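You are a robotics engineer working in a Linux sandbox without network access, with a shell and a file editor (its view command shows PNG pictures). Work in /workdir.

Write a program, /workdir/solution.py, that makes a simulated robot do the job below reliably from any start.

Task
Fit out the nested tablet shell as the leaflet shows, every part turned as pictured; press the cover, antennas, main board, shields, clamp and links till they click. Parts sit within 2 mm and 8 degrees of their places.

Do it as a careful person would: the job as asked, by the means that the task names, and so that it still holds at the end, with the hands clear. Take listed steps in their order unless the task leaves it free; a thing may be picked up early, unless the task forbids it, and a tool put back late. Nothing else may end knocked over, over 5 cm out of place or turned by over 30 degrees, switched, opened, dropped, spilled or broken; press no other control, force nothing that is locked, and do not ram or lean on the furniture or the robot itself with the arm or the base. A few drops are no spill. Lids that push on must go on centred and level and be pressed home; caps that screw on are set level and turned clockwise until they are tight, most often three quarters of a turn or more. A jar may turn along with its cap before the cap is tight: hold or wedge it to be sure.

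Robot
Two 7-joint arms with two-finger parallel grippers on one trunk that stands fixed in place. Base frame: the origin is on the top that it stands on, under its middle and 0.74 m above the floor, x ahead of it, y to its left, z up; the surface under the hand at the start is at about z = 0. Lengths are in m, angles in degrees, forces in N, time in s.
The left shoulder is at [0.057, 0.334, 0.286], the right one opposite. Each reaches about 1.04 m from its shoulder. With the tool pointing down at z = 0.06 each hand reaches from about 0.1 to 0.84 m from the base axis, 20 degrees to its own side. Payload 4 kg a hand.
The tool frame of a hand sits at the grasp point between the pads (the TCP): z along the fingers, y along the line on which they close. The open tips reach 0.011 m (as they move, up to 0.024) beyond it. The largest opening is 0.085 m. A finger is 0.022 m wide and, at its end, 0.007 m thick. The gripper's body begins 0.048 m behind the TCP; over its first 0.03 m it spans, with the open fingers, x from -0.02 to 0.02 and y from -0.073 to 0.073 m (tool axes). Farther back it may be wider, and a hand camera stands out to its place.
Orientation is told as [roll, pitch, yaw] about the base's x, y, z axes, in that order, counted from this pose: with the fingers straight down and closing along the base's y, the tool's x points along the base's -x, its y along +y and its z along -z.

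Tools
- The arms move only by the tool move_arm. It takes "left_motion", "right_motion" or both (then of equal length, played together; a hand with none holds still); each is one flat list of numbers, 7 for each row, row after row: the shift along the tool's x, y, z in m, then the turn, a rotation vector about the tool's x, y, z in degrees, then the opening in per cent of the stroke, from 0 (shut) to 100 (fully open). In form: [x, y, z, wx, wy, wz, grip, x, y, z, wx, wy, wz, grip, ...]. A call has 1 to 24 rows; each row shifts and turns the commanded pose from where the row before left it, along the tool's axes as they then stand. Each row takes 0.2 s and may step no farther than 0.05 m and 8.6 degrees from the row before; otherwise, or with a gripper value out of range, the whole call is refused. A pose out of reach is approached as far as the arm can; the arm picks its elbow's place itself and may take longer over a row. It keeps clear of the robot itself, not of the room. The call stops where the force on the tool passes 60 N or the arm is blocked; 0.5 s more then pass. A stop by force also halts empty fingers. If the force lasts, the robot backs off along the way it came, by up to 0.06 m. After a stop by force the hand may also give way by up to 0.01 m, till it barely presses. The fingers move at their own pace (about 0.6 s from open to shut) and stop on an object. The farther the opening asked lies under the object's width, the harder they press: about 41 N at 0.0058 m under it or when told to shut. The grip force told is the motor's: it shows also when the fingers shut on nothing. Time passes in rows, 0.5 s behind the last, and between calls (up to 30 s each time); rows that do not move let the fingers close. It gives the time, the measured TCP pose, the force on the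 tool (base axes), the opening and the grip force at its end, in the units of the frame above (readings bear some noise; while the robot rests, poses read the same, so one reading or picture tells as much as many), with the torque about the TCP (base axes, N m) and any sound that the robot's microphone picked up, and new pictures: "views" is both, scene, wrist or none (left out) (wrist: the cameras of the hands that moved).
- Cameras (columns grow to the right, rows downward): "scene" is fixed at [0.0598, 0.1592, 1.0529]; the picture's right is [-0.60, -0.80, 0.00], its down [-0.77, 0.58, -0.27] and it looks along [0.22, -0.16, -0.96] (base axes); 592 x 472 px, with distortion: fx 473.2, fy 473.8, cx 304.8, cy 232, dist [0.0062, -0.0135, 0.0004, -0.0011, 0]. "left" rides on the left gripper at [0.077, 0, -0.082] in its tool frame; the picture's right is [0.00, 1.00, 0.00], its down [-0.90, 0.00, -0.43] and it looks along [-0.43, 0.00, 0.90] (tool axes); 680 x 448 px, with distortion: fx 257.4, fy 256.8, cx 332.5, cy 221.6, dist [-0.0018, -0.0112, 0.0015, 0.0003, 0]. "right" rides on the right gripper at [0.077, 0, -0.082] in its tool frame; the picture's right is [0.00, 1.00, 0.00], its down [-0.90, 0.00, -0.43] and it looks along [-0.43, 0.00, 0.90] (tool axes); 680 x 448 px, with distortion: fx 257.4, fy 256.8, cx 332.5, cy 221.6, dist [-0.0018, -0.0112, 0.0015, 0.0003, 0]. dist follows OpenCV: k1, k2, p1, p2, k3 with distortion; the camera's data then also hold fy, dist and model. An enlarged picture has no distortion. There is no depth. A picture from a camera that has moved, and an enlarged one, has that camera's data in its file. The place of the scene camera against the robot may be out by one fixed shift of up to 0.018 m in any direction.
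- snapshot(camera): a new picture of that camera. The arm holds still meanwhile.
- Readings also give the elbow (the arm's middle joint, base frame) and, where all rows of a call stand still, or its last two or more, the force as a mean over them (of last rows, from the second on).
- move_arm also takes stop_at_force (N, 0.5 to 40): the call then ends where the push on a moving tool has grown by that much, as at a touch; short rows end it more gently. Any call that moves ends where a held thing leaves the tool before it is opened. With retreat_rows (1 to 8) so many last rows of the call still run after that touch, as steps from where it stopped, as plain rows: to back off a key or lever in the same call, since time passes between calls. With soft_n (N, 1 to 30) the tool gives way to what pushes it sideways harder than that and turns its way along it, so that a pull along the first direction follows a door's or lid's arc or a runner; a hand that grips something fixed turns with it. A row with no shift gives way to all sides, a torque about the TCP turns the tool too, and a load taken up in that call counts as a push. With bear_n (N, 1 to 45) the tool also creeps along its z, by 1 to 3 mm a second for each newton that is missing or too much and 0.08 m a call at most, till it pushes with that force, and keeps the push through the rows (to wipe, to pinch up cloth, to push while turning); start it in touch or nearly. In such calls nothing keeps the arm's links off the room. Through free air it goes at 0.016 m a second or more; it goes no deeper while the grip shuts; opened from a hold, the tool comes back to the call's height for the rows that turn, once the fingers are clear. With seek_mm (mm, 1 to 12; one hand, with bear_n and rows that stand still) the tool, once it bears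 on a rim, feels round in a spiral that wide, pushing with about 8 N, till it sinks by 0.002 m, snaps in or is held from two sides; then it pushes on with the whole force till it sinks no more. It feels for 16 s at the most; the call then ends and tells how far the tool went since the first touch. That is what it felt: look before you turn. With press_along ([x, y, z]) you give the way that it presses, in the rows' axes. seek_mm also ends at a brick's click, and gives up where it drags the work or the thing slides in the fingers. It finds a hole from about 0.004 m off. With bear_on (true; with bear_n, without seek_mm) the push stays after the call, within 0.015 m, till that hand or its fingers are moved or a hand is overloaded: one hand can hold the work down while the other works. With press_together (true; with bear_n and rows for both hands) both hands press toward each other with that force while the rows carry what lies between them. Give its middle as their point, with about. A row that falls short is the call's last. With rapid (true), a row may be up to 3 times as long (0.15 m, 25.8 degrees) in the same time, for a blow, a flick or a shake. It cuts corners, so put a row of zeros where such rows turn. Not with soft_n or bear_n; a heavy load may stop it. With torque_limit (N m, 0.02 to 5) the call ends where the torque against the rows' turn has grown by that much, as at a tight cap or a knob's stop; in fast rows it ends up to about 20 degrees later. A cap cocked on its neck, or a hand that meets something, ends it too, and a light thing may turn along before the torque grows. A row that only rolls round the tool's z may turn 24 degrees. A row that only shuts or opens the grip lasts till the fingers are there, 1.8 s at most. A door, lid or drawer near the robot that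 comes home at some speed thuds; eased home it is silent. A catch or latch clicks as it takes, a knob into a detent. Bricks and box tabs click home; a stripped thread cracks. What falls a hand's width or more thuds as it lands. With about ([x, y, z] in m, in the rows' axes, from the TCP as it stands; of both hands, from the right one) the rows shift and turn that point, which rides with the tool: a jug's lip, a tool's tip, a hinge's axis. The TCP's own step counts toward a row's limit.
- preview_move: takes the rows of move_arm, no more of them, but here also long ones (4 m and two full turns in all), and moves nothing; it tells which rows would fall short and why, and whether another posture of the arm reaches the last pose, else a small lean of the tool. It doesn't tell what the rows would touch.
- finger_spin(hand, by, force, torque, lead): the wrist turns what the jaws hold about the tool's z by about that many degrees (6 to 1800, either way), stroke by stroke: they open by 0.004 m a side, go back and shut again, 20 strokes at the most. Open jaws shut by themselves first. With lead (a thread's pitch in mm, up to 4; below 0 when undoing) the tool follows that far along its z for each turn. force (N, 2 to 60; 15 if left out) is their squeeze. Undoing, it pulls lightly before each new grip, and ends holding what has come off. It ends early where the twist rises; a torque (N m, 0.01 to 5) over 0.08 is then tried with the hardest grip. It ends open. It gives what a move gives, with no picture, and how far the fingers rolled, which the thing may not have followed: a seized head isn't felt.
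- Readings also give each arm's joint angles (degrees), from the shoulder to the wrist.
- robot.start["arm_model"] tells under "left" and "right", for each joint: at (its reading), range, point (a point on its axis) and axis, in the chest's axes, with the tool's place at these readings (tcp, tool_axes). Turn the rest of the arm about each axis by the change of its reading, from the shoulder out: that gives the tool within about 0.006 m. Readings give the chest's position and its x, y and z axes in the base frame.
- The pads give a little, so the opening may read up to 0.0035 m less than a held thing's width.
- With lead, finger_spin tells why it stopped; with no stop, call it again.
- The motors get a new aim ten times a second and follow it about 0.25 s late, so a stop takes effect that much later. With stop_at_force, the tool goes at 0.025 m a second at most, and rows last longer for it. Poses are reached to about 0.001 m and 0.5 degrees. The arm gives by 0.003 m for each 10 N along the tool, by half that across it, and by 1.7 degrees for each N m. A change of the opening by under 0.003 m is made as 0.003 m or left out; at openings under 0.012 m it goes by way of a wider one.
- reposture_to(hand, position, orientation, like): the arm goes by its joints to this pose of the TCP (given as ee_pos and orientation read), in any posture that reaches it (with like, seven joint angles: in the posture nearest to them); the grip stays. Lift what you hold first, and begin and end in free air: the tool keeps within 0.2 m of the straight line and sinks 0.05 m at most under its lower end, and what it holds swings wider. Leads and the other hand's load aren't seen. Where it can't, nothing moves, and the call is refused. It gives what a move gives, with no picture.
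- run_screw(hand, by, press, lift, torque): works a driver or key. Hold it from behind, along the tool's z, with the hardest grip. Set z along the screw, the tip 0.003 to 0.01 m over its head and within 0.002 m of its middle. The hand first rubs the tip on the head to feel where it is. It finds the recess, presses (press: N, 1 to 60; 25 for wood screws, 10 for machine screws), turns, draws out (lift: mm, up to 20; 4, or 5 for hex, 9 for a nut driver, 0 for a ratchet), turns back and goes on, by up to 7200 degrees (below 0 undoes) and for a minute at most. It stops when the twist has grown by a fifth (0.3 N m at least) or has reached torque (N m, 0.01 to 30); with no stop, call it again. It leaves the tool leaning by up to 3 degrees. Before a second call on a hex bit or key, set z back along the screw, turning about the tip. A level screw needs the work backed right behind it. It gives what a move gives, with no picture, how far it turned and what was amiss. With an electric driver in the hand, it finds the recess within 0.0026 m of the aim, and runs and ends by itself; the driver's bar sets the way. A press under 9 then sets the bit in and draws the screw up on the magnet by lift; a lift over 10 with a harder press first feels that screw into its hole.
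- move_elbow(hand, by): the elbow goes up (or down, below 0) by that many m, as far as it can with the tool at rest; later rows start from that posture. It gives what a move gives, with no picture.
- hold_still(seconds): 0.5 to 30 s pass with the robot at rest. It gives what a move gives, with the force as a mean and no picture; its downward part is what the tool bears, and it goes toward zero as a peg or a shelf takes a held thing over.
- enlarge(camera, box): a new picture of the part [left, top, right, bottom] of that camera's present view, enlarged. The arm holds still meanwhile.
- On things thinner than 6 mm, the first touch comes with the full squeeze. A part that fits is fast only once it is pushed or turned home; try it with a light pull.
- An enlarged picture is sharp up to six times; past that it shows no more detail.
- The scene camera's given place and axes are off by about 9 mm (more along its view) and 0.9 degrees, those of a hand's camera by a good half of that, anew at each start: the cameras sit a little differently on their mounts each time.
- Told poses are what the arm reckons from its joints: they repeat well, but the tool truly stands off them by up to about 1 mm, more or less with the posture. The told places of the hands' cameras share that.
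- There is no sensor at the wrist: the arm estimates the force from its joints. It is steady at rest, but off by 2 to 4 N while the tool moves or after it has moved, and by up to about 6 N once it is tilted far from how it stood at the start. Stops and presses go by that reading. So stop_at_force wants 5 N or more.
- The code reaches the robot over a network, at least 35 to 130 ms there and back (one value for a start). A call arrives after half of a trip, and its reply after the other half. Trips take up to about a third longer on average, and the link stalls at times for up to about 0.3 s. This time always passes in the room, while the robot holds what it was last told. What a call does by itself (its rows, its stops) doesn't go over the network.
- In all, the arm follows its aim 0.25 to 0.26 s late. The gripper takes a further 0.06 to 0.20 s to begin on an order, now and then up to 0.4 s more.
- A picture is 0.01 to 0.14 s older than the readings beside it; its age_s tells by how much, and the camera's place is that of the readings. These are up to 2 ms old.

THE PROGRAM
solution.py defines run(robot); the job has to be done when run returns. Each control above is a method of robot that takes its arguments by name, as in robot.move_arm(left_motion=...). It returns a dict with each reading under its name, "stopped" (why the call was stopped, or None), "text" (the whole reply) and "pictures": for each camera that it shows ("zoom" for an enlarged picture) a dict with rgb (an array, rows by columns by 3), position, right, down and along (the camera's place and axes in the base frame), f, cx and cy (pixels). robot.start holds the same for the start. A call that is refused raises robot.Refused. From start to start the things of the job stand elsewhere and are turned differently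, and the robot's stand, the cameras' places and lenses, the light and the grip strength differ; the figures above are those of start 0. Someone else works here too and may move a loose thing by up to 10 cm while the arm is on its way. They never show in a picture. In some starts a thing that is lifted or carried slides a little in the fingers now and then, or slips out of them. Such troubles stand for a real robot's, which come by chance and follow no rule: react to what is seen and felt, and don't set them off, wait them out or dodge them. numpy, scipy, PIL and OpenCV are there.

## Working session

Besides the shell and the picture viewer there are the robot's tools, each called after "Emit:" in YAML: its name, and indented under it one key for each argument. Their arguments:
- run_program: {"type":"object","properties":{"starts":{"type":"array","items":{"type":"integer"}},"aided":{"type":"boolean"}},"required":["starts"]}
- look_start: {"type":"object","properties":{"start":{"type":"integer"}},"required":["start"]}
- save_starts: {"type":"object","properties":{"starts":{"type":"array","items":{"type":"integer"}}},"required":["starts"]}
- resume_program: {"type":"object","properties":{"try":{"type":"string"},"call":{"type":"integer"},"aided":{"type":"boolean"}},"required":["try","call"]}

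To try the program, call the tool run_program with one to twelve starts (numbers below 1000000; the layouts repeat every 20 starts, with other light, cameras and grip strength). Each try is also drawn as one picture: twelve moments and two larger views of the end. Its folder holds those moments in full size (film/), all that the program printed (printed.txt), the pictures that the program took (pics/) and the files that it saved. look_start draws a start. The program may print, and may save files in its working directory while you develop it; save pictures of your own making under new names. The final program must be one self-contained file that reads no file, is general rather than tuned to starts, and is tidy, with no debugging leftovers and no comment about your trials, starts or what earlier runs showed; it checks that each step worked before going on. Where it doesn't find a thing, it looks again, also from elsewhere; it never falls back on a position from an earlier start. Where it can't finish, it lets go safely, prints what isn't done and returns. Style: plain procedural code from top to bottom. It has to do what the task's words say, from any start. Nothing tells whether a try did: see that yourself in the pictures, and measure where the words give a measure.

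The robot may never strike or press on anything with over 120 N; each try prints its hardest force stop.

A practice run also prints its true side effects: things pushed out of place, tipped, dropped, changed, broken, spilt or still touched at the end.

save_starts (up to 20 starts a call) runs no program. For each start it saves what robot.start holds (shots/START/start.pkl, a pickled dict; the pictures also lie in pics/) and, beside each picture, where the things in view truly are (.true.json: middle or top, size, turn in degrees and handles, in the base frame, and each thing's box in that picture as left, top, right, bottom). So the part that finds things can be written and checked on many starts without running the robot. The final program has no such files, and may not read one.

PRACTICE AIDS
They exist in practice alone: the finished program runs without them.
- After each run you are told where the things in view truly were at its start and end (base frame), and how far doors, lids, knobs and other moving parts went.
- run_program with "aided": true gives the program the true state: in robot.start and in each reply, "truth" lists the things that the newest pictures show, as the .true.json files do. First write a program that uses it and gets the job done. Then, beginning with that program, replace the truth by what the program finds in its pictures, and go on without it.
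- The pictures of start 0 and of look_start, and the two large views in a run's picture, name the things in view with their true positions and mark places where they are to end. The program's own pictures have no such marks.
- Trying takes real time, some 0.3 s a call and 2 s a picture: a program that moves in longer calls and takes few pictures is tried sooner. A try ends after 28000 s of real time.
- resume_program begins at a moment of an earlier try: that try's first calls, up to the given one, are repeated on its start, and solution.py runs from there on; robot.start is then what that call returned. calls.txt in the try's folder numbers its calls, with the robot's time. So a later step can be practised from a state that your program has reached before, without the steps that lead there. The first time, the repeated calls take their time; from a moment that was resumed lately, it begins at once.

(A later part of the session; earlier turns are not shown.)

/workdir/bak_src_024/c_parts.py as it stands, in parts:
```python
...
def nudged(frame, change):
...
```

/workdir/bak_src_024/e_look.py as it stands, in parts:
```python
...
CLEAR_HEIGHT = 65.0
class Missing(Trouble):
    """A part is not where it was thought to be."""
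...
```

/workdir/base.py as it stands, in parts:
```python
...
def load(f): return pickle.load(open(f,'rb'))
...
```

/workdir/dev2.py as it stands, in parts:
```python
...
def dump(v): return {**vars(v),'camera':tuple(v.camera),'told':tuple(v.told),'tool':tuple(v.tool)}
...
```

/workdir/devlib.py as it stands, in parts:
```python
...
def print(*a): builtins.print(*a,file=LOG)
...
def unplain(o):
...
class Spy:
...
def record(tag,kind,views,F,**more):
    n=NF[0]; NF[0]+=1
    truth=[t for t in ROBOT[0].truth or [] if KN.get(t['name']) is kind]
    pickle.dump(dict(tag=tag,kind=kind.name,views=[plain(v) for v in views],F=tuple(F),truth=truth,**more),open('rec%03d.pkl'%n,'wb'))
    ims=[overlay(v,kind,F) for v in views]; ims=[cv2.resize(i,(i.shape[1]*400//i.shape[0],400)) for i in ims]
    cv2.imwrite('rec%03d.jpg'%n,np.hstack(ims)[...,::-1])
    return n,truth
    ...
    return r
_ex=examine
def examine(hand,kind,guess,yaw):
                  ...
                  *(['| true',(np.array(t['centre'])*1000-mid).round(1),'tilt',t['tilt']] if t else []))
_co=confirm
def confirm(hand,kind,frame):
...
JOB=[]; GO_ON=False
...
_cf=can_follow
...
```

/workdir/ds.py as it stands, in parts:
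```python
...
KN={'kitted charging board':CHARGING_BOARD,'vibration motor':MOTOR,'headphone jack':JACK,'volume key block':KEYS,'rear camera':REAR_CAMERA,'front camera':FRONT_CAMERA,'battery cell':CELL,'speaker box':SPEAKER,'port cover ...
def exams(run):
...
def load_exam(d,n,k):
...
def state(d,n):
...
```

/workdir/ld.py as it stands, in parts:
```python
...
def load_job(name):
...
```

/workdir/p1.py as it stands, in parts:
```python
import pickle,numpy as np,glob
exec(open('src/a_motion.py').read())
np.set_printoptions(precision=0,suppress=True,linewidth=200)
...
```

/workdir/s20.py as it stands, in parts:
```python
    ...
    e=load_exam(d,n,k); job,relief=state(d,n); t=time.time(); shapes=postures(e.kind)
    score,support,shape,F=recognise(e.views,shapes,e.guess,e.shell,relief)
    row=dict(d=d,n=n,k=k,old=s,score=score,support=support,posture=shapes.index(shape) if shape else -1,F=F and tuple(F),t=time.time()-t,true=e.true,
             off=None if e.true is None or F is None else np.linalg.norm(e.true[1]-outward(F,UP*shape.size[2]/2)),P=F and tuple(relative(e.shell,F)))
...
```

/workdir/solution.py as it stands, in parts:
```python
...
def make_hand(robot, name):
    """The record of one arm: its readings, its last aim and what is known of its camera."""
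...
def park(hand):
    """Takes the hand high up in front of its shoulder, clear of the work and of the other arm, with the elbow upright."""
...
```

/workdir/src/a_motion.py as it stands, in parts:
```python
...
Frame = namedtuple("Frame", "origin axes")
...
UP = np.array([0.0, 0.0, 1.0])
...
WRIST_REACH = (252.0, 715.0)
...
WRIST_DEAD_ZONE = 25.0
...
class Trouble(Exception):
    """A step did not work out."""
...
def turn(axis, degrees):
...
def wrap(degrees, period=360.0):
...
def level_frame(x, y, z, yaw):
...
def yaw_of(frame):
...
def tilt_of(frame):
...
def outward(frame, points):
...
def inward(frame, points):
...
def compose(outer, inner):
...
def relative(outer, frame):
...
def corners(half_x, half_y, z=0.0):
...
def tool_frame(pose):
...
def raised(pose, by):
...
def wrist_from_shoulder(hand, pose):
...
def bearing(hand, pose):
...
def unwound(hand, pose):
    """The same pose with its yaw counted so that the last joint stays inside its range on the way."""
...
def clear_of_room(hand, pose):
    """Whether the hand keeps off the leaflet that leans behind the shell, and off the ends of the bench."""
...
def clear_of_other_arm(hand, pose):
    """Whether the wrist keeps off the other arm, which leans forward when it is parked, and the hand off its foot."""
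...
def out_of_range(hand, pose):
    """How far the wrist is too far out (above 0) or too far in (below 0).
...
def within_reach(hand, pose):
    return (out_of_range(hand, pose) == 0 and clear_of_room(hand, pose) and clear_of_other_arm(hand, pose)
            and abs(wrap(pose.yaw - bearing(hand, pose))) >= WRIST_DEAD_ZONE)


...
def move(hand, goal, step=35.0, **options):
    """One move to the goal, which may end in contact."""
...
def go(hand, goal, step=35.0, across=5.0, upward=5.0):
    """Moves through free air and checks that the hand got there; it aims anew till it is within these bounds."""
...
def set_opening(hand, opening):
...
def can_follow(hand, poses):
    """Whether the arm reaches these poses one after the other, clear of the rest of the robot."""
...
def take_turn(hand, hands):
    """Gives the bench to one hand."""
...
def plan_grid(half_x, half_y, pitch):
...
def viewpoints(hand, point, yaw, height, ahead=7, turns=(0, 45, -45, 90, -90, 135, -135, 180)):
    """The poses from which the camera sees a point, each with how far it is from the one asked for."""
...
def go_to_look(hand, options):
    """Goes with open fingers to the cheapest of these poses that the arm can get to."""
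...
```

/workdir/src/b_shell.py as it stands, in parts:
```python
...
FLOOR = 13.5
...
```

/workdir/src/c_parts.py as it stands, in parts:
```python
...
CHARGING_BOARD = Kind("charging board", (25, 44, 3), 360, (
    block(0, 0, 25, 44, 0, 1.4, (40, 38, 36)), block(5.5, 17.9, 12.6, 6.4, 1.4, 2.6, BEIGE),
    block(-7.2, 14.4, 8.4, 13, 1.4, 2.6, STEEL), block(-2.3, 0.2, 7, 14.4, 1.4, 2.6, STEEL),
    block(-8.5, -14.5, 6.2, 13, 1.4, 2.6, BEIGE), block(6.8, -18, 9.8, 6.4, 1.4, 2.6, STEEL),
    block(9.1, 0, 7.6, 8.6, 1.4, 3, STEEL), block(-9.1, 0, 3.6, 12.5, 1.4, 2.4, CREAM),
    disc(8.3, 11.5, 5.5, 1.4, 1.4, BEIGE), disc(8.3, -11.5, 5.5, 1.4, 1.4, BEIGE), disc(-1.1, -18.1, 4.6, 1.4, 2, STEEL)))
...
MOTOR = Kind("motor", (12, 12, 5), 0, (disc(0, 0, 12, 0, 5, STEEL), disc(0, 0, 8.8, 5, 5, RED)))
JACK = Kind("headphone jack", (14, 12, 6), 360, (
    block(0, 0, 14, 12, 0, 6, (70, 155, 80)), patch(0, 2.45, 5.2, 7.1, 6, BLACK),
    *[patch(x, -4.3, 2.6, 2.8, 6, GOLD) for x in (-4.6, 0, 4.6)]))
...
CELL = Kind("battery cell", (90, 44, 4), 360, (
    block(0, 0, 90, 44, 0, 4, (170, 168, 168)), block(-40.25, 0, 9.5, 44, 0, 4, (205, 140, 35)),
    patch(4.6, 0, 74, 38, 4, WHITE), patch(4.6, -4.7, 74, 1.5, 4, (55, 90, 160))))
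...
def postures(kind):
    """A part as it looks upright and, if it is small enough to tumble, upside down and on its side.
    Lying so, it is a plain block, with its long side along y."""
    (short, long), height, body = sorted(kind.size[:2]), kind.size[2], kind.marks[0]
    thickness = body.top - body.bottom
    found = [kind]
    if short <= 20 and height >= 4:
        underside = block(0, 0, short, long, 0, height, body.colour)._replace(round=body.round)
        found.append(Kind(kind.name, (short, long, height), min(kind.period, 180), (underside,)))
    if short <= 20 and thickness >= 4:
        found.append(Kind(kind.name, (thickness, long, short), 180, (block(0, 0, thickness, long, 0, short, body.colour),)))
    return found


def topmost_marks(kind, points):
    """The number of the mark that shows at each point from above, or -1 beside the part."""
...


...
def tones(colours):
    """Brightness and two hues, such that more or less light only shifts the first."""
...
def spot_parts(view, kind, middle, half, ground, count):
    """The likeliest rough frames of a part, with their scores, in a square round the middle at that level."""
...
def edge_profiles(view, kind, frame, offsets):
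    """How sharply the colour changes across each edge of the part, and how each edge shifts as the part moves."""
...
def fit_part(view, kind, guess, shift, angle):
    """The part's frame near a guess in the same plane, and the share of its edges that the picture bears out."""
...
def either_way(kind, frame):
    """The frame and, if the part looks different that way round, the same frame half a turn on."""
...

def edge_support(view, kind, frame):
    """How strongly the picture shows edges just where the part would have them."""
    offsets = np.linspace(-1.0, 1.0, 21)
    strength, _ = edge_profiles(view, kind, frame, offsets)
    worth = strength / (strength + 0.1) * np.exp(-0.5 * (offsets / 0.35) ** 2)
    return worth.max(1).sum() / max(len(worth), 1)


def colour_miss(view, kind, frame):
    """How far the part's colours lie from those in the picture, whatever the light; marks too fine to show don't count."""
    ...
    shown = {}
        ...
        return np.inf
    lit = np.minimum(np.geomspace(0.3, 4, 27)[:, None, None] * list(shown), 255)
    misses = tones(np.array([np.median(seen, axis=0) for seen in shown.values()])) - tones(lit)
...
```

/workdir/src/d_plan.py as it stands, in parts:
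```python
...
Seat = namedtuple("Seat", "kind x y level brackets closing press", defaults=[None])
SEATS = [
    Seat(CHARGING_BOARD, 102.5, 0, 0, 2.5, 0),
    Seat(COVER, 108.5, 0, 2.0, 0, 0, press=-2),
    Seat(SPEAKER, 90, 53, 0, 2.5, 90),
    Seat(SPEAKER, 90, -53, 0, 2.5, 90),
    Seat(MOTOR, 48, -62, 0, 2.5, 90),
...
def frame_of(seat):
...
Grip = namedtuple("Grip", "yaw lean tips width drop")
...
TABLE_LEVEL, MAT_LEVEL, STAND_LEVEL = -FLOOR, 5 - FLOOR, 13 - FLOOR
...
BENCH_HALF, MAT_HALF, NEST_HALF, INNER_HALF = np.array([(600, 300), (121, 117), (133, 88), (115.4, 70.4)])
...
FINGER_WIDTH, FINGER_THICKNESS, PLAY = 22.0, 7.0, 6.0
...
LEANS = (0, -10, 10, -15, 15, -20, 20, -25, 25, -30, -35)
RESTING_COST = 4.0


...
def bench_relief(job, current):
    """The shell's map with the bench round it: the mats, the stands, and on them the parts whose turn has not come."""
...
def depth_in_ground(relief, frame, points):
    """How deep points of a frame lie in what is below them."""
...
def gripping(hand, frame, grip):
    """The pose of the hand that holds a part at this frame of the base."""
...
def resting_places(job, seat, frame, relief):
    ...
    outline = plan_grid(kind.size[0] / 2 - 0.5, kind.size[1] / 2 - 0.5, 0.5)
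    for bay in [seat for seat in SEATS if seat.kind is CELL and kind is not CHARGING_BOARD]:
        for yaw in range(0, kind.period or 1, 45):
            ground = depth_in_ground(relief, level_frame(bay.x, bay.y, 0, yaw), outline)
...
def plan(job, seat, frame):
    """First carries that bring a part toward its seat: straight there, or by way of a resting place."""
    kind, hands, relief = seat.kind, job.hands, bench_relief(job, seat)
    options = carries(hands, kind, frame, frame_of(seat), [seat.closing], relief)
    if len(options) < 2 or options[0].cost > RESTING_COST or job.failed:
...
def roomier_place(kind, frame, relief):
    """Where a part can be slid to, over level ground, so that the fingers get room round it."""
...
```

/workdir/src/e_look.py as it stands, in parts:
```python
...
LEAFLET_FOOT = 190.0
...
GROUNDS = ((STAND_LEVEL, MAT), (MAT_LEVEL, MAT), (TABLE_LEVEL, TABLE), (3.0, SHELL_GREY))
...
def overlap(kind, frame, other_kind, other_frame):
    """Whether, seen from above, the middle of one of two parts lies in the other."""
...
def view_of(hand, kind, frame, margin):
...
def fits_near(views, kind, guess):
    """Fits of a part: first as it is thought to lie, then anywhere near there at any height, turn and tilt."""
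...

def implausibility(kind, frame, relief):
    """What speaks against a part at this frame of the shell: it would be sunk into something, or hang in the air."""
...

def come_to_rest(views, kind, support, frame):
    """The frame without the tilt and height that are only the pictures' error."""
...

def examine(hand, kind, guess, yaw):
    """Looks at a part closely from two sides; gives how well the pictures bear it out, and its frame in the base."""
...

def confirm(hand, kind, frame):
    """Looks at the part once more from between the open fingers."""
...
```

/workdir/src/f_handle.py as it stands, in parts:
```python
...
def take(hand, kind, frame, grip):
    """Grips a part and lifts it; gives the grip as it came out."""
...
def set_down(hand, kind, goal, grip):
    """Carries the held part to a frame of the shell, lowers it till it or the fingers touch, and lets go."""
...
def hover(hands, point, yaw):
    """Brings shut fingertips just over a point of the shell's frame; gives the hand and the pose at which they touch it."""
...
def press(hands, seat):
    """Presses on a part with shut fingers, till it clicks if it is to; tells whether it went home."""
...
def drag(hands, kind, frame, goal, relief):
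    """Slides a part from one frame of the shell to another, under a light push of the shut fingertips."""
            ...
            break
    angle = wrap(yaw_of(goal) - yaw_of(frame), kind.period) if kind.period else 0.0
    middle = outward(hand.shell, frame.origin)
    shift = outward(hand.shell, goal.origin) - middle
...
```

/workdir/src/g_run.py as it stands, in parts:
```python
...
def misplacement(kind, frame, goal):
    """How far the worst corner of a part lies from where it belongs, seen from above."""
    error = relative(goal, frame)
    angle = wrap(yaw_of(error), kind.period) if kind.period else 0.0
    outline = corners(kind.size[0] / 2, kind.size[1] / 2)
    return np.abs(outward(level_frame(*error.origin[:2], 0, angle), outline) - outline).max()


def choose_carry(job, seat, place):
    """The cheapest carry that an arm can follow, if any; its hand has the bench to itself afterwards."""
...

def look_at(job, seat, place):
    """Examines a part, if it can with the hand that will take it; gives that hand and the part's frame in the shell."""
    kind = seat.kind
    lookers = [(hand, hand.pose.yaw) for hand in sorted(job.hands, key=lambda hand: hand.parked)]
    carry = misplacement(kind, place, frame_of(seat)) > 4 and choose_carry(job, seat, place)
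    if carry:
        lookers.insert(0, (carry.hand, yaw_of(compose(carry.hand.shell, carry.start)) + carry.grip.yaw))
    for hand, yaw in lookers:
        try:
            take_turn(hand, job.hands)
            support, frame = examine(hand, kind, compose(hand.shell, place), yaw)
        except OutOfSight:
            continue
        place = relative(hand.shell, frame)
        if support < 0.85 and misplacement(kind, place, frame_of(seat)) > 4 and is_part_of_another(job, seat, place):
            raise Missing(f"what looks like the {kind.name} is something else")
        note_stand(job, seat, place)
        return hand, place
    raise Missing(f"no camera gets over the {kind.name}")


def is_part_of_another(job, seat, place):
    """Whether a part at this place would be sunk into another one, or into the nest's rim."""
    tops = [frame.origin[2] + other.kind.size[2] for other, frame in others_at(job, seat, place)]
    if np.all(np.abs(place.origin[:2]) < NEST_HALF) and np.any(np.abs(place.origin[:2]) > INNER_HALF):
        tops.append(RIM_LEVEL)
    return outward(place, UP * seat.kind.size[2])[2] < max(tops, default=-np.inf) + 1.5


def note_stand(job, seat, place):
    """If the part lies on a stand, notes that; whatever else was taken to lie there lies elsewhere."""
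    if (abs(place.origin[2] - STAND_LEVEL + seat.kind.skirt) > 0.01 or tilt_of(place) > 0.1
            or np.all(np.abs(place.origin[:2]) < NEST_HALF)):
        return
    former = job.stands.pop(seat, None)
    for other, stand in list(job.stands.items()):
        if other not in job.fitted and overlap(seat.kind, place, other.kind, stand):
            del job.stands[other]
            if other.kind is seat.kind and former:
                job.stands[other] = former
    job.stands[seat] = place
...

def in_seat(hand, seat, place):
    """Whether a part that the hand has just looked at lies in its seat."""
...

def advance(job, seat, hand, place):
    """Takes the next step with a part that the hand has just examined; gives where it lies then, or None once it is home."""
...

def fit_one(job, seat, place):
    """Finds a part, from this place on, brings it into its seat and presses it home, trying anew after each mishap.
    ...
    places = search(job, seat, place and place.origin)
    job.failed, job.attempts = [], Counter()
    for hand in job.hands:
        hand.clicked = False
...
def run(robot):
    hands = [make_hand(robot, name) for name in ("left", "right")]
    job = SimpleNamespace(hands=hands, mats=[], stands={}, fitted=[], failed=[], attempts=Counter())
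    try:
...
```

```bash
cd /workdir && python3 - <<'EOF'
def sub(f,a,b):
    s=open(f).read(); assert s.count(a)==1,(f,a,s.count(a)); open(f,'w').write(s.replace(a,b))
sub('src/c_parts.py','''def edge_support(view, kind, frame):
    """How strongly the picture shows edges just where the part would have them."""
    offsets = np.linspace(-1.0, 1.0, 21)
    strength, _ = edge_profiles(view, kind, frame, offsets)
    worth = strength / (strength + 0.1) * np.exp(-0.5 * (offsets / 0.35) ** 2)
    return worth.max(1).sum() / max(len(worth), 1)
''','''def edge_support(view, kind, frame, facing=None):
    """How strongly the picture shows edges just where the part would have them: all, or those that face one way."""
    offsets = np.linspace(-1.0, 1.0, 21)
    strength, rates = edge_profiles(view, kind, frame, offsets)
    if facing is not None:
        strength = strength[rates[:, :2] @ facing > 0.7]
    worth = strength / (strength + 0.1) * np.exp(-0.5 * (offsets / 0.35) ** 2)
    return worth.max(1).sum() / max(len(worth), 1)


def clarity(views, kind, frame):
    """How well pictures show what tells a part from its likes: the marks on it or, if it is plain, each of its sides."""
    if len(kind.marks) > 1:
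        return max(edge_support(view, kind._replace(marks=kind.marks[1:]), frame) for view in views)
    return np.mean([min(edge_support(view, kind, frame, facing) for facing in ((1, 0), (-1, 0), (0, 1), (0, -1)))
                    for view in views])
''')
s=open('src/e_look.py').read()
a=s.index('def implausibility'); b=s.index('def come_to_rest')
s=s[:a]+'''def on_stand(kind, place):
    return (abs(place.origin[2] + kind.skirt - STAND_LEVEL) < 1.8 and tilt_of(place) < 5
            and np.any(np.abs(place.origin[:2]) > NEST_HALF))


def implausibility(kind, place, relief):
    """What speaks against a part at this frame of the shell: it would be sunk into something, or hang in the air."""
    depths = depth_in_ground(relief, place, plan_grid(kind.size[0] / 2 - 1, kind.size[1] / 2 - 1, 1.0))
    return 0.15 * max(np.percentile(depths, 80) - kind.skirt - 1.5, 0) + 0.04 * max(-depths.max() - 3, 0)


def recognise(views, shapes, guess, shell, relief):
    """The first of a part's postures that two pictures bear out near the guess, and its frame there."""
    for shape in shapes:
        best = (0.67, None, None)
        for support, frame in fits_near(views, shape, guess):
            score, place = support - 2 * max(0.6 - clarity(views, shape, frame), 0), relative(shell, frame)
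            if len(shape.marks) == 1 or not (support > 0.85 or on_stand(shape, place)):
                score -= implausibility(shape, place, relief)
            best = max(best, (score, support, frame), key=lambda fit: fit[0])
            if best[0] > 0.85:
                break
        if best[2] is not None:
            RES[:]=best[:2]
            return shape, come_to_rest(views, shape, *best[1:])
    raise Missing(f"the {shape.name} is not there")


'''+s[b:]
open('src/e_look.py','w').write(s)
s=open('s20.py').read()
s=s.replace("    score,support,shape,F=recognise(e.views,shapes,e.guess,e.shell,relief)\n","""    RES=[0,0]
    try: shape,F=recognise(e.views,shapes,e.guess,e.shell,relief)
    except Missing: shape=F=None
    score,support=RES
""")
open('s20.py','w').write(s)
EOF
cat > s24.py <<'EOF'
from ds import *
G=[]
for i,(d,n,k,s) in enumerate(exams('034')):
    if s<0.85: continue
    e=load_exam(d,n,k); kind=e.kind
    src=open('src/c_parts.py').read(); 
    if not G:
        f=src[src.index('def colour_miss'):].replace('def colour_miss(view, kind, frame)','def cm(view,kind,frame,top)').replace('0.3, 4, 27','0.3, top, 27'); exec(f)
    G.append([min(cm(v,kind,e.F,top) for v in e.views) for top in (4,3,2.5,2)]+[n,clarity(e.views,kind,e.F)])
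G=np.array(G); print(len(G),np.percentile(G[:,:4],[50,90,99,100],axis=0))
for n in range(19): print(n,SEATS[n].kind.name,np.sort(G[G[:,4]==n,5])[:4])
EOF
python3 s24.py
```

```text
414 [[0.08 0.08 0.08 0.08]
 [0.16 0.16 0.16 0.16]
 [0.21 0.21 0.21 0.21]
 [0.23 0.23 0.23 0.23]]
0 charging board [0.87 0.9  0.91 0.91]
1 port cover [0.18 0.19 0.6  0.7 ]
2 speaker [0.78 0.84 0.87 0.9 ]
3 speaker [0.49 0.86 0.9  0.9 ]
4 motor [0.78 0.87 0.88 0.88]
5 headphone jack [0.82 0.82 0.83 0.83]
6 volume keys [0.63 0.65 0.7  0.71]
7 front camera [0.87 0.9  0.91 0.92]
8 rear camera [0.74 0.79 0.82 0.83]
9 antenna [0.82 0.85 0.85 0.86]
10 antenna [0.7  0.78 0.82 0.83]
11 main board [0.89 0.9  0.9  0.91]
12 large shield [0.89 0.91 0.91 0.91]
13 small shield [0.8  0.85 0.85 0.87]
14 ribbon clamp [0.8  0.8  0.81 0.82]
15 battery cell [0.74 0.78 0.78 0.78]
16 battery cell [0.72 0.75 0.79 0.83]
17 battery link [0.56 0.73 0.76 0.78]
18 battery link [0.68 0.7  0.77 0.77]
```

```bash
cd /workdir && sed -i 's/np.geomspace(0.3, 4, 27)/np.geomspace(0.3, 2.2, 21)/' src/c_parts.py && cat > s25.py <<'EOF'
from ds import *
import collections
C=collections.defaultdict(list)
for d,n,k,s in exams('033'):
    if s<0.75: continue
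    e=load_exam(d,n,k); C[e.kind.name].append(clarity(e.views,e.kind,e.F))
for k in C: print(k,len(C[k]),np.sort(C[k])[:5])
EOF
python3 s25.py; cat > s26.py <<'EOF'
# search ranking offline: for each first search picture after a drop
from ds import *
cv2.setNumThreads(1)
part,parts=int(sys.argv[1]),int(sys.argv[2]); out=[]
for i,f in enumerate(sorted(glob.glob('runs/034*/log.txt'))):
    if i%parts!=part: continue
    d=f[:-7]
    for blk in open(f).read().split('===== ')[1:]:
        n=int(blk.split()[0]); blk=blk.split('RECHECK')[0]; kind=SEATS[n].kind
        if 'DEV DROP' not in blk and 'held thing left' not in blk: continue
        nums=[int(x) for x in re.findall(r'over#(\d+)',blk)]
        rounds=[nums[:1],nums[1:5],nums[5:15]]
        job,relief=state(d,n)
        for rn,ks in enumerate(rounds):
            if not ks: continue
            O=[pickle.load(open(d+'over%02d.pkl'%k,'rb')) for k in ks]
            pics=[(unplain(h),unplain(v),m,hf) for o in O for h,v,m,hf in o['pics']]
            T={}
            for o in O:
                for t in o['truth']:
                    if KN.get(t['name']) is kind: T[tuple(np.round(t['centre'],2))]=(inward(pics[0][0].shell,np.array(t['centre'])*1000),t['tilt'])
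            found=[]
            for pn,shape in enumerate(postures(kind)):
                grounds=GROUNDS[pn>0:]
                spots=[(score,frame,hand,view) for hand,view,middle,half in pics for level,colour in grounds for score,frame in spot_parts(view,shape,middle+UP*(level-shape.skirt),half+20,colour,3) if score>0.2 and inward(hand.shell,frame.origin)[1]<LEAFLET_FOOT]
                for score,frame,hand,view in sorted(spots,key=lambda s:-s[0])[:12*len(grounds)]:
                    for guess in either_way(shape,frame):
                        F,support=fit_part(view,shape,guess,2.0,7.0); P=relative(hand.shell,F)
                        ground=np.median(depth_in_ground(relief,P,plan_grid(shape.size[0]/2,shape.size[1]/2,1.0)))+P.origin[2]
                        found.append((pn,score,support,colour_miss(view,shape,F),clarity([view],shape,F),ground,*P.origin))
            inview=[(p,t) for p,t in T.values() if any(np.abs(inward(h.shell,m)-p)[:2].max()<hf+18 for h,v,m,hf in pics)]
            out.append(dict(d=d,n=n,rn=rn,found=np.array(found),true=inview,twins=[frame_of(o).origin for o in job.fitted if o.kind is kind]+[s.origin for o,s in job.stands.items() if o.kind is kind and o is not SEATS[n] and o not in job.fitted]))
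pickle.dump(out,open('v/srch_%d.pkl'%part,'wb'))
EOF
(export OMP_NUM_THREADS=1 OPENBLAS_NUM_THREADS=1; time (python3 s26.py 0 2 & python3 s26.py 1 2; wait))
```

```text
charging board 24 [0.89 0.9  0.9  0.9  0.9 ]
port cover 24 [0.49 0.5  0.66 0.73 0.75]
speaker 63 [0.48 0.82 0.84 0.89 0.89]
motor 24 [0.74 0.81 0.85 0.86 0.87]
headphone jack 29 [0.75 0.78 0.83 0.83 0.84]
volume keys 25 [0.69 0.7  0.7  0.7  0.71]
front camera 26 [0.8  0.86 0.87 0.88 0.9 ]
rear camera 26 [0.77 0.82 0.82 0.82 0.83]
antenna 58 [0.79 0.8  0.81 0.81 0.81]
main board 29 [0.84 0.85 0.88 0.9  0.91]
large shield 24 [0.86 0.88 0.9  0.9  0.91]
small shield 24 [0.72 0.8  0.81 0.81 0.85]
ribbon clamp 25 [0.73 0.76 0.8  0.8  0.82]
battery cell 50 [0.65 0.69 0.71 0.72 0.72]
battery link 49 [0.75 0.77 0.77 0.79 0.8 ]
Still running in the background as job /tmp/bash_jobs.1000/48e35259a4ec (pid 10125).
```

```bash
cd /workdir && python3 - <<'EOF'
def sub(f,a,b):
    s=open(f).read(); assert s.count(a)==1,(f,a,s.count(a)); open(f,'w').write(s.replace(a,b))
def between(f,a,b,new):
    s=open(f).read(); i=s.index(a); j=s.index(b,i) if b else len(s); open(f,'w').write(s[:i]+new+s[j:])
between('src/c_parts.py','def clarity','def colour_miss','''def vagueness(views, kind, frame):
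    """By how much pictures fail to show what tells a part from its likes: the marks on it or, if it is plain, all its sides."""
    if len(kind.marks) == 1:
        sides = [[edge_support(view, kind, frame, facing) for facing in ((1, 0), (-1, 0), (0, 1), (0, -1))] for view in views]
        return max(0.6 - np.min(sides, axis=1).mean(), 0)
    contrast = np.ptp(tones(np.array([mark.colour for mark in kind.marks])), axis=0).max()
    marks = max(edge_support(view, kind._replace(marks=kind.marks[1:]), frame) for view in views)
    return max(min(0.35 + contrast, 0.62) - marks, 0)


''')
between('src/e_look.py','def recognise','def come_to_rest','''def recognise(views, kind, guess, shell, relief):
    """The first of a part's postures that two pictures bear out near the guess, and its frame there."""
    for shape in postures(kind):
        best = (0.67, None, None)
        for support, frame in fits_near(views, shape, guess):
            score, place = support - 2 * vagueness(views, shape, frame), relative(shell, frame)
            if shape is not kind:
                score -= implausibility(shape, place, relief) + on_stand(shape, place)
            elif support < 0.85 and not on_stand(kind, place):
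                score -= implausibility(kind, place, relief)
            best = max(best, (score, support, frame), key=lambda fit: fit[0])
            if best[0] > 0.85:
                break
        if best[1]:
            return shape, come_to_rest(views, shape, *best[1:])
    raise Missing(f"the {kind.name} is not there")


''')
between('src/e_look.py','def examine','def confirm','''def look_twice(hand, kind, guess, yaw):
    """Close pictures of a part from two sides."""
    options = viewpoints(hand, guess.origin, yaw, CLEAR_HEIGHT + max(kind.size) / 2)
    go_to_look(hand, options)
    first = view_of(hand, kind, guess, 16)

    def parallax(pose):
        sights = guess.origin - [first.camera.origin, outward(tool_frame(pose), hand.mount.origin)]
        return np.linalg.norm(np.subtract(*(sights / sights[:, 2:])))

    go_to_look(hand, [(cost + abs(unwound(hand, pose).yaw - hand.pose.yaw) / 30 + 60 * max(0.38 - parallax(pose), 0), pose)
                      for cost, pose in options if parallax(pose) > 0.2])
    return [first, view_of(hand, kind, guess, 16)]


def examine(hand, kind, guess, yaw, relief):
    """A part's posture and its frame in the base."""
    return recognise(look_twice(hand, kind, guess, yaw), kind, guess, hand.shell, relief)


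''')
sub('src/c_parts.py','''    found = [kind]
    if short <= 20 and height >= 4:
''','''    found = [kind]
    if len(kind.marks) == 1 or short > 20:
        return found
    if height >= 4:
''')
sub('src/c_parts.py','    if short <= 20 and thickness >= 4:','    if thickness >= 4:')
# planning
sub('src/d_plan.py','''    kind, hands, relief = seat.kind, job.hands, bench_relief(job, seat)
''','''    kind, hands, relief = seat.kind, job.hands, job.relief
''')
sub('src/d_plan.py','''RESTING_COST = 4.0
''','''TURNING_LEANS = (60, -35)
RESTING_COST = 4.0
BAYS = [seat for seat in SEATS if seat.kind is CELL]
''')
sub('src/d_plan.py','''    for bay in [seat for seat in SEATS if seat.kind is CELL and kind is not CHARGING_BOARD]:
''','''    for bay in BAYS if kind is not CHARGING_BOARD else ():
''')
open('src/d_plan.py','a').write('''

def turning_grip(shape):
    """The steeply leaning grip that stands a part on its side. Only the fingers' low corners hold the part,
    so far toward one edge that the other edge comes near the ground."""
    half = shape.size[0] / 2
    corner = np.array([1.0 if shape.marks[0].round else min(half - 3, 12 - half), 0, 0.3])
    return Grip(0, TURNING_LEANS[0], corner - turn("y", TURNING_LEANS[0])[:, 0] * FINGER_WIDTH / 2, shape.size[1], 0.0)


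def stood_up(frame, grip):
    """Where a part from this frame is once the hand has leaned over to the other side, with its fingers on the ground."""
    axes = frame.axes @ turn("y", TURNING_LEANS[1] - TURNING_LEANS[0])
    tips = frame.origin + UP * (turn("y", TURNING_LEANS[1])[2, 0] * FINGER_WIDTH / 2 + 0.3)
    return Frame(tips - axes @ grip.tips, axes)


def turnings(hands, shape, place):
    """The hands that can stand up a part, leaning along the shell; each with the part's frame and the poses on the way."""
    grip = turning_grip(shape)
    for hand, spin in product(hands, range(0, 360, shape.period or 30)):
        start = compose(hand.shell, nudged(place, [0, 0, 0, 0, 0, spin]))
        flat, upright = (gripping(hand, frame, grip) for frame in (start, stood_up(start, grip)))
        poses = [raised(flat, 45), flat, raised(flat, 20), raised(upright, 20), upright]
        if abs(wrap(yaw_of(place) + spin, 180)) < 20 and all(within_reach(hand, pose) for pose in poses):
            yield hand, start, poses


def turning_seat(job, shape):
    """The place in a battery bay where a tumbled part is turned over."""
    seats = [Seat(shape, bay.x, bay.y, CELL.size[2] * (bay in job.fitted), 0, 90) for bay in BAYS]
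    return max(seats, key=lambda seat: len(list(turnings(job.hands, shape, frame_of(seat)))))
''')
open('src/f_handle.py','a').write('''

def stand_up(hands, shape, place):
    """Stands a part that lies upside down on its side; gives a level frame under it, with x the way its top faces."""
    for hand, start, poses in turnings(hands, shape, place):
        take_turn(hand, hands)
        if can_follow(hand, poses):
            grip = take(hand, shape, start, turning_grip(shape))
            goal = stood_up(start, grip)
            pose = gripping(hand, goal, grip)
            go(hand, raised(pose, 20), step=6)
            move(hand, pose, step=2)
            set_opening(hand, grip.width + PLAY)
            go(hand, raised(pose, 25), step=6)
            middle = outward(goal, UP * shape.size[2] / 2)
            return relative(hand.shell, level_frame(*middle[:2], start.origin[2], yaw_of(start)))
    raise Trouble(f"no hand can turn the {shape.name} over")


def turn_over(hands, shape, place):
    """Stands a tumbled part on its side, unless it stands so, and pushes it over with the shut fingertips."""
    if shape.size[0] > shape.size[2]:
        place = stand_up(hands, shape, place)
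    thickness, height = sorted(shape.size[::2])
    hand, touch = hover(hands, outward(place, [thickness / 2 + 6 + FINGER_WIDTH / 2, 0, height - 2.5]), yaw_of(place))
    move(hand, touch, step=2)
    move(hand, touch._replace(position=touch.position - compose(hand.shell, place).axes[:, 0] * 20), step=3)
    move(hand, raised(hand.pose, 24), step=5)
    return place
''')
between('src/g_run.py','def look_at','def in_seat','''def look_at(job, seat, place):
    """Examines a part, if it can with the hand that will take it; gives that hand, its posture and its frame in the shell."""
    kind = seat.kind
    lookers = [(hand, hand.pose.yaw) for hand in sorted(job.hands, key=lambda hand: hand.parked)]
    carry = misplacement(kind, place, frame_of(seat)) > 4 and choose_carry(job, seat, place)
    if carry:
        lookers.insert(0, (carry.hand, yaw_of(compose(carry.hand.shell, carry.start)) + carry.grip.yaw))
    for hand, yaw in lookers:
        try:
            take_turn(hand, job.hands)
            shape, frame = examine(hand, kind, compose(hand.shell, place), yaw, job.relief)
        except OutOfSight:
            continue
        place = relative(hand.shell, frame)
        if any(twin.kind is kind and misplacement(kind, place, frame_of(twin)) < 2.5 and place.origin[2] < twin.level + 2.5
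               for twin in job.fitted):
            raise Missing(f"that {kind.name} is the one that is fitted already")
        if on_stand(shape, place):
            note_stand(job, seat, place)
        return hand, shape, place
    raise Missing(f"no camera gets over the {kind.name}")


def note_stand(job, seat, place):
    """Notes the stand that a part lies on; whatever else was taken to lie there lies elsewhere."""
    former = job.stands.pop(seat, None)
    for other, stand in list(job.stands.items()):
        if other not in job.fitted and overlap(seat.kind, place, other.kind, stand):
            del job.stands[other]
            if other.kind is seat.kind and former:
                job.stands[other] = former
    job.stands[seat] = place
    job.relief = bench_relief(job, seat)


def carry_on(job, seat, looker, carry):
    """Carries a part that has just been examined; gives the frame at which it was let go."""
    hand, start = carry.hand, compose(carry.hand.shell, carry.start)
    job.failed.append(carry)
    if hand is not looker:
        shape, seen = examine(hand, seat.kind, start, yaw_of(start) + carry.grip.yaw, job.relief)
        if shape is not seat.kind or misplacement(shape, seen, start) > 6:
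            raise Trouble(f"the two cameras disagree on the {shape.name}")
        start = seen
    grip = take(hand, seat.kind, start, carry.grip)
    job.failed.clear()
    set_down(hand, seat.kind, carry.goal, grip)
    return carry.goal


''')
between('src/g_run.py','def advance','def fit_one','''def bring_nearer(job, seat, hand, place):
    """Slides a part into a seat that is close by, or carries it, or else makes room for the fingers; gives its new frame."""
    kind, goal = seat.kind, frame_of(seat)
    if misplacement(kind, place, goal) < 9 and job.attempts["slide"] < 2:
        job.attempts["slide"] += 1
    elif carry := len(job.failed) < 3 and choose_carry(job, seat, place):
        goal = carry_on(job, seat, hand, carry)
        job.attempts.clear()
        return goal
    else:
        goal = roomier_place(kind, place, job.relief)
        job.failed.clear()
    drag(job.hands, kind, place, goal, job.relief)
    return goal


def advance(job, seat, hand, shape, place):
    """Takes the next step with a part that the hand has just examined; gives where it lies then, or None once it is home."""
    if shape is not seat.kind:
        seat = turning_seat(job, shape)
        if misplacement(shape, place, frame_of(seat)) < 4:
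            return turn_over(job.hands, shape, place)
    elif in_seat(hand, seat, place) and job.attempts["press"] <= job.attempts["slide"]:
        job.attempts["press"] += 1
        return None if press(job.hands, seat) else frame_of(seat)
    return bring_nearer(job, seat, hand, place)


''')
sub('src/g_run.py','''    job.failed, job.attempts = [], Counter()
''','''    job.relief, job.failed, job.attempts = bench_relief(job, seat), [], Counter()
''')
sub('src/g_run.py','''fitted=[], failed=[], attempts=Counter())''','''fitted=[], relief=None, failed=[], attempts=Counter())''')
EOF
cat /tmp/bash_jobs.1000/48e35259a4ec/stderr; ls v/srch*; python3 --version
```

```text
Python 3.13.15ls: cannot access 'v/srch*': No such file or directory
```

```bash
cd /workdir && python3 - <<'EOF'
def sub(f,a,b):
    s=open(f).read(); assert s.count(a)==1,(f,a,s.count(a)); open(f,'w').write(s.replace(a,b))
sub('src/g_run.py','''        start = seen
''','''        start = nudged(seen, [0, 0, 0, 0, 0, yaw_of(relative(seen, start)) + turn_from(shape, start, seen)])
''')
sub('src/g_run.py','''    error = relative(goal, frame)
    angle = wrap(yaw_of(error), kind.period) if kind.period else 0.0
    outline = corners(kind.size[0] / 2, kind.size[1] / 2)
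    return np.abs(outward(level_frame(*error.origin[:2], 0, angle), outline) - outline).max()
''','''    error = level_frame(*inward(goal, frame.origin)[:2], 0, turn_from(kind, goal, frame))
    outline = corners(kind.size[0] / 2, kind.size[1] / 2)
    return np.abs(outward(error, outline) - outline).max()
''')
sub('src/f_handle.py','''    angle = wrap(yaw_of(goal) - yaw_of(frame), kind.period) if kind.period else 0.0
''','''    angle = turn_from(kind, frame, goal)
''')
sub('src/c_parts.py','''def topmost_marks(kind, points):''','''def turn_from(kind, frame, goal):
    """The least turn after which a part at one frame looks as it would at the other."""
    return wrap(yaw_of(relative(frame, goal)), kind.period) if kind.period else 0.0


def topmost_marks(kind, points):''')
EOF
cat > p5.py <<'EOF'
from ld import *
for st in '103 108 119 101 104 110 117 112'.split():
    job=load_job('034_start%s/j02.pkl'%st); out=[]
    for kind in (JACK,MOTOR):
        shape=postures(kind)[1]
        for b in BAYS: out.append('%s%+d:%s'%(kind.name[0],b.y,[(h.name[0],int(round(wrap(yaw_of(relative(h.shell,s)))))) for h,s,_ in turnings(job.hands,shape,frame_of(b))]))
    print(st,job.hands[0].shell.origin[:2].round(),round(yaw_of(job.hands[0].shell)),*out[:2])
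EOF
python3 p5.py; python3 - <<'EOF'
import pickle,glob
d=pickle.load(open(sorted(glob.glob('/workdir/shots/0/start.pkl'))[0],'rb'))
print(d['arm_model']['left']['range'])
EOF
```

```text
103 [ 270. -220.] -89 h+31:[('r', 0), ('r', -180)] h-31:[('r', 0)]
108 [ 270. -220.] -90 h+31:[('r', 0), ('r', -180)] h-31:[('r', 0)]
119 [320.  30.] -90 h+31:[] h-31:[]
101 [270.  80.] -90 h+31:[] h-31:[]
104 [271. 130.] -90 h+31:[] h-31:[]
110 [320. 230.] -90 h+31:[('l', 0), ('l', -180)] h-31:[('l', -180)]
117 [319. 131.] -90 h+31:[] h-31:[]
112 [321. -20.] -90 h+31:[] h-31:[]
[[-175.0, 175.0], [-126.0, 126.0], [-175.0, 175.0], [2.0, 145.0], [-175.0, 175.0], [-117.0, 117.0], [-175.0, 175.0]]
```

```bash
cd /workdir && python3 - <<'EOF'
def sub(f,a,b):
    s=open(f).read(); assert s.count(a)==1,(f,a,s.count(a)); open(f,'w').write(s.replace(a,b))
sub('src/a_motion.py','''    return (out_of_range(hand, pose) == 0 and clear_of_room(hand, pose) and clear_of_other_arm(hand, pose)
            and abs(wrap(pose.yaw - bearing(hand, pose))) >= WRIST_DEAD_ZONE)
''','''    steep = pose.lean > 45 and WRIST_REACH[0] < np.linalg.norm(wrist_from_shoulder(hand, pose)) < WRIST_REACH[1]
    return ((steep or out_of_range(hand, pose) == 0) and clear_of_room(hand, pose) and clear_of_other_arm(hand, pose)
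            and abs(wrap(pose.yaw - bearing(hand, pose))) >= WRIST_DEAD_ZONE)
''')
EOF
cat > p5.py <<'EOF'
from ld import *
job=load_job('034_start119/j02.pkl'); shape=postures(JACK)[1]
for x,y in ((320,30),(270,80),(270,-220),(320,180),(320,230),(320,130),(270,130),(270,-20),(320,-20),(270,30),(270,180)):
    for h in job.hands: h.shell=level_frame(x,y,FLOOR,-90)
    print(x,y,*['%+d:%s'%(b.y,[(h.name[0],int(round(wrap(yaw_of(relative(h.shell,s))))),int(np.linalg.norm(wrist_from_shoulder(h,P[1]))),int(out_of_range(h,P[1]))) for h,s,P in turnings(job.hands,shape,frame_of(b))]) for b in BAYS])
EOF
python3 p5.py;  cat /tmp/bash_jobs.1000/48e35259a4ec/stderr; ls v/srch*
```

```text
320 30 +31:[('l', -180, 310, -128), ('r', 0, 312, -150)] -31:[]
270 80 +31:[('r', 0, 282, -250)] -31:[]
270 -220 +31:[('r', 0, 321, 0), ('r', -180, 462, 0)] -31:[('r', 0, 278, 0)]
320 180 +31:[('l', 0, 554, 0), ('l', -180, 328, 0)] -31:[('l', -180, 274, -16)]
320 230 +31:[('l', 0, 513, 0), ('l', -180, 349, 0)] -31:[('l', -180, 298, 0)]
320 130 +31:[('l', -180, 315, -29), ('r', 0, 346, -204)] -31:[('r', 0, 296, -287)]
270 130 +31:[('l', -180, 269, -68), ('r', 0, 305, -271)] -31:[]
270 -20 +31:[('l', -180, 275, -231)] -31:[]
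320 -20 +31:[('l', -180, 320, -166), ('r', 0, 307, -106)] -31:[('l', -180, 265, -247)]
270 30 +31:[('r', 0, 266, -211)] -31:[]
270 180 +31:[('l', -180, 284, -9)] -31:[('r', 0, 292, -353)]ls: cannot access 'v/srch*': No such file or directory
```

```bash
cd /workdir && cat > exp/turnreach.py <<'EOF'
def run(robot):
    robot=Spy(robot); hands=[make_hand(robot,n) for n in ('left','right')]
    for h in hands: h.shell=level_frame(320,30,FLOOR,-90); park(h)
    shape=postures(JACK)[1]; grip=turning_grip(shape)
    for x,y in ((320,30),(270,80),(270,-220),(320,230),(320,130),(270,130),(270,-20),(320,-20),(270,30),(270,180)):
        for h in hands: h.shell=level_frame(x,y,FLOOR,-90)
        for h in hands:
            for b in BAYS:
                row=[]
                for yaw in (-30,-15,0,15,30,45,135,150,165,180,195,210):
                    start=compose(h.shell,level_frame(b.x,b.y,0,yaw))
                    flat,upright=(gripping(h,f,grip) for f in (start,stood_up(start,grip)))
                    poses=[raised(flat,45),flat,raised(flat,20),raised(upright,20),upright]
                    if all(within_reach(h,p) for p in poses): row.append('%d%s(%d)'%(yaw,'+' if _cf(h,poses) else '-',out_of_range(h,flat)))
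                if row: print('R',x,y,h.name[0],b.y,*row)
EOF
cat src/*.py devlib.py exp/turnreach.py > solution.py; python3 - <<'EOF'
s=open('/workdir/devlib.py').read()
a=s.index('_ex=examine'); b=s.index('_co=confirm')
s=s[:a]+'''_rg=recognise
def recognise(views,kind,guess,shell,relief):
    del TRIED[:]; r=None
    try: r=_rg(views,kind,guess,shell,relief); return r
    finally:
        shape,F=r or (kind,max(TRIED,key=lambda t:t[0])[1]); s=max(TRIED,key=lambda t:t[0]-0.2*np.linalg.norm(t[1].origin-F.origin))[0]
        n,truth=record('exam',shape,views,F,guess=tuple(guess),shell=tuple(shell)); P=relative(shell,F)
        mid=outward(F,UP*shape.size[2]/2); t=min(truth,key=lambda t:np.linalg.norm(np.array(t['centre'])*1000-mid),default=None)
        print('   exam#%d %s sup %.2f/%d'%(n,min(JOB[0].hands,key=lambda h:h.parked).name[0],s,len(TRIED)),'NONE' if not r else '' if len(shape.marks)>1 else 'DOWN' if shape.size[0]>shape.size[2] else 'SIDE',P.origin[:2].round(1),'z %.1f yaw %.0f tilt %.1f'%(F.origin[2],yaw_of(P),tilt_of(F)),'moved %.1f'%np.linalg.norm((F.origin-guess.origin)[:2]),
              *(['| true',(np.array(t['centre'])*1000-mid).round(1),'tilt',t['tilt']] if t else []))
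_to=turn_over
def turn_over(hands,shape,place):
    print('  TURN'); r=_to(hands,shape,place); return r
_su=stand_up
def stand_up(hands,shape,place):
    r=_su(hands,shape,place); h=min(hands,key=lambda h:h.parked); v=view_of(h,shape,compose(h.shell,r),14)
    n,truth=record('stood',shape,[v],compose(h.shell,r)); print('   stood#%d'%n,[(inward(compose(h.shell,r),np.array(t['centre'])*1000).round(1),t['tilt']) for t in truth]); return r
'''+s[b:]
s=s.replace("if KN.get(t['name']) is kind]\n    pickle","if t['name'] in KN and KN[t['name']].name==kind.name]\n    pickle")
open('/workdir/devlib.py','w').write(s)
EOF
cat src/*.py devlib.py exp/turnreach.py > solution.py; cat /tmp/bash_jobs.1000/48e35259a4ec/stderr; ls v/srch*
```

```text
ls: cannot access 'v/srch*': No such file or directory
```

Emit:
run_program:
  starts: [0]

```text
start 0: the program ran to its end; ended at 27 s after 134 calls; force stops 0; side effects: none; picture: runs/035_start0/film.png
truly, at the start (base frame, m): kitted charging board middle [0.401, -0.368, 0.015], turned 74.0 degrees; vibration motor middle [0.255, -0.193, 0.016], turned -106.0 degrees; headphone jack middle [0.237, -0.254, 0.016], turned 166.0 degrees; volume key block middle [0.261, -0.342, 0.016], turned -20.0 degrees; rear camera middle [0.266, 0.265, 0.016], turned -59.0 degrees; front camera middle [0.231, 0.342, 0.016], turned -73.0 degrees; battery cell middle [0.366, -0.22, 0.015], turned -104.0 degrees; speaker box middle [0.308, -0.177, 0.016], turned -103.0 degrees; battery cell middle [0.33, -0.339, 0.015], turned -108.0 degrees; speaker box middle [0.293, -0.235, 0.016], turned -14.0 degrees; port cover middle [0.273, -0.29, 0.015], turned -109.0 degrees; ribbon clamp middle [0.258, 0.396, 0.016], turned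 -69.0 degrees; main board middle [0.394, 0.314, 0.015], turned -63.0 degrees; large shield middle [0.39, 0.396, 0.012], turned 25.0 degrees; small shield middle [0.361, 0.457, 0.012], turned -68.0 degrees; antenna middle [0.317, 0.274, 0.016], turned -62.0 degrees
truly, at the end (base frame, m): kitted charging board middle [0.401, -0.368, 0.015], turned 74.0 degrees; vibration motor middle [0.255, -0.193, 0.016], turned -106.0 degrees; headphone jack middle [0.237, -0.254, 0.016], turned 166.0 degrees; volume key block middle [0.261, -0.342, 0.016], turned -20.0 degrees; rear camera middle [0.266, 0.265, 0.016], turned -59.0 degrees; front camera middle [0.231, 0.342, 0.016], turned -73.0 degrees; battery cell middle [0.366, -0.22, 0.015], turned -104.0 degrees; speaker box middle [0.308, -0.177, 0.016], turned -103.0 degrees; battery cell middle [0.33, -0.339, 0.015], turned -108.0 degrees; speaker box middle [0.293, -0.235, 0.016], turned -14.0 degrees; port cover middle [0.273, -0.29, 0.015], turned -109.0 degrees; ribbon clamp middle [0.258, 0.396, 0.016], turned -69.0 degrees; main board middle [0.394, 0.314, 0.015], turned -63.0 degrees; large shield middle [0.39, 0.396, 0.012], turned 25.0 degrees; small shield middle [0.361, 0.457, 0.012], turned -68.0 degrees; antenna middle [0.317, 0.274, 0.016], turned -62.0 degrees
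```

```bash
cd /workdir && grep '^R\|CRASH' runs/035*/log.txt; grep '##' runs/035*/log.txt | sed 's/.*t=0//; s/row [0-9]*//; s/[0-9.]\+/N/g' | sort | uniq -c | sort -rn | head -5; cat /tmp/bash_jobs.1000/48e35259a4ec/stderr; ls v/srch*
```

```text
R 320 30 l 31 -30+(0) -15+(0) 150+(0) 165+(0) 180+(-128)
R 320 30 l -31 135+(0) 150+(0) 165+(-47)
R 320 30 r 31 0+(-151) 15+(0) 30+(0) 195+(0) 210+(0)
R 320 30 r -31 15+(-67) 30+(0) 45+(0)
R 270 80 l 31 -30+(0) -15+(0) 150+(0) 165+(0)
R 270 80 l -31 -30+(0) 135+(0) 150+(0) 165-(-59)
R 270 80 r 31 0-(-251) 15+(-81) 30+(0)
R 270 80 r -31 15-(-161) 45+(0)
R 270 -220 r 31 0+(0) 15+(0) 30+(0) 180+(0) 195+(0) 210+(0)
R 270 -220 r -31 0+(0) 15+(0) 30+(0) 210+(0)
R 320 230 l 31 -30+(0) -15+(0) 0+(0) 150+(0) 165+(0) 180+(0) 195+(-30)
R 320 230 l -31 -30+(0) -15+(0) 135+(0) 150+(0) 165+(0) 180+(0)
R 320 130 l 31 -30+(0) -15+(0) 150+(0) 165+(0) 180+(-30)
R 320 130 l -31 -30+(0) -15+(0) 135+(0) 150+(0) 165+(0)
R 320 130 r 31 0+(-205) 15+(-36) 30+(0)
R 320 130 r -31 0-(-288) 15+(-114)
R 270 130 l 31 -30+(0) -15+(0) 150+(0) 165+(0) 180-(-68)
R 270 130 l -31 -30+(0) 135+(0) 150+(0) 165+(-10)
R 270 130 r 31 0+(-272) 15+(-99)
R 270 -20 l 31 150+(0) 165+(-65) 180-(-231)
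R 270 -20 l -31 135+(0) 150+(0) 165-(-143)
R 270 -20 r 31 15+(-18) 30+(0) 210+(0)
R 270 -20 r -31 15-(-84) 30+(0) 45+(0)
R 320 -20 l 31 -15+(0) 150+(0) 165+(-6) 180+(-166)
R 320 -20 l -31 135+(0) 150+(0) 165+(-79) 180-(-247)
R 320 -20 r 31 0+(-107) 15+(0) 30+(0) 195+(0) 210+(0)
R 320 -20 r -31 15+(-31) 30+(0) 45+(0) 210+(0)
R 270 30 l 31 150+(0) 165+(-34)
R 270 30 l -31 135+(0) 150+(0) 165-(-105)
R 270 30 r 31 0-(-212) 15+(-53) 30+(0)
R 270 30 r -31 15-(-128) 30+(0) 45+(0)
R 270 180 l 31 -30+(0) -15+(0) 150+(0) 165+(0) 180+(-10)
R 270 180 l -31 -30+(0) 135+(0) 150+(0) 165+(0)
R 270 180 r 31 15+(-107)
R 270 180 r -31 0-(-354)
     12  ['(: joint N at its end (N is at the shoulder); short by N m an']
      1  ['(: joint N, N at its end (N is at the shoulder); short by N m']ls: cannot access 'v/srch*': No such file or directory
```

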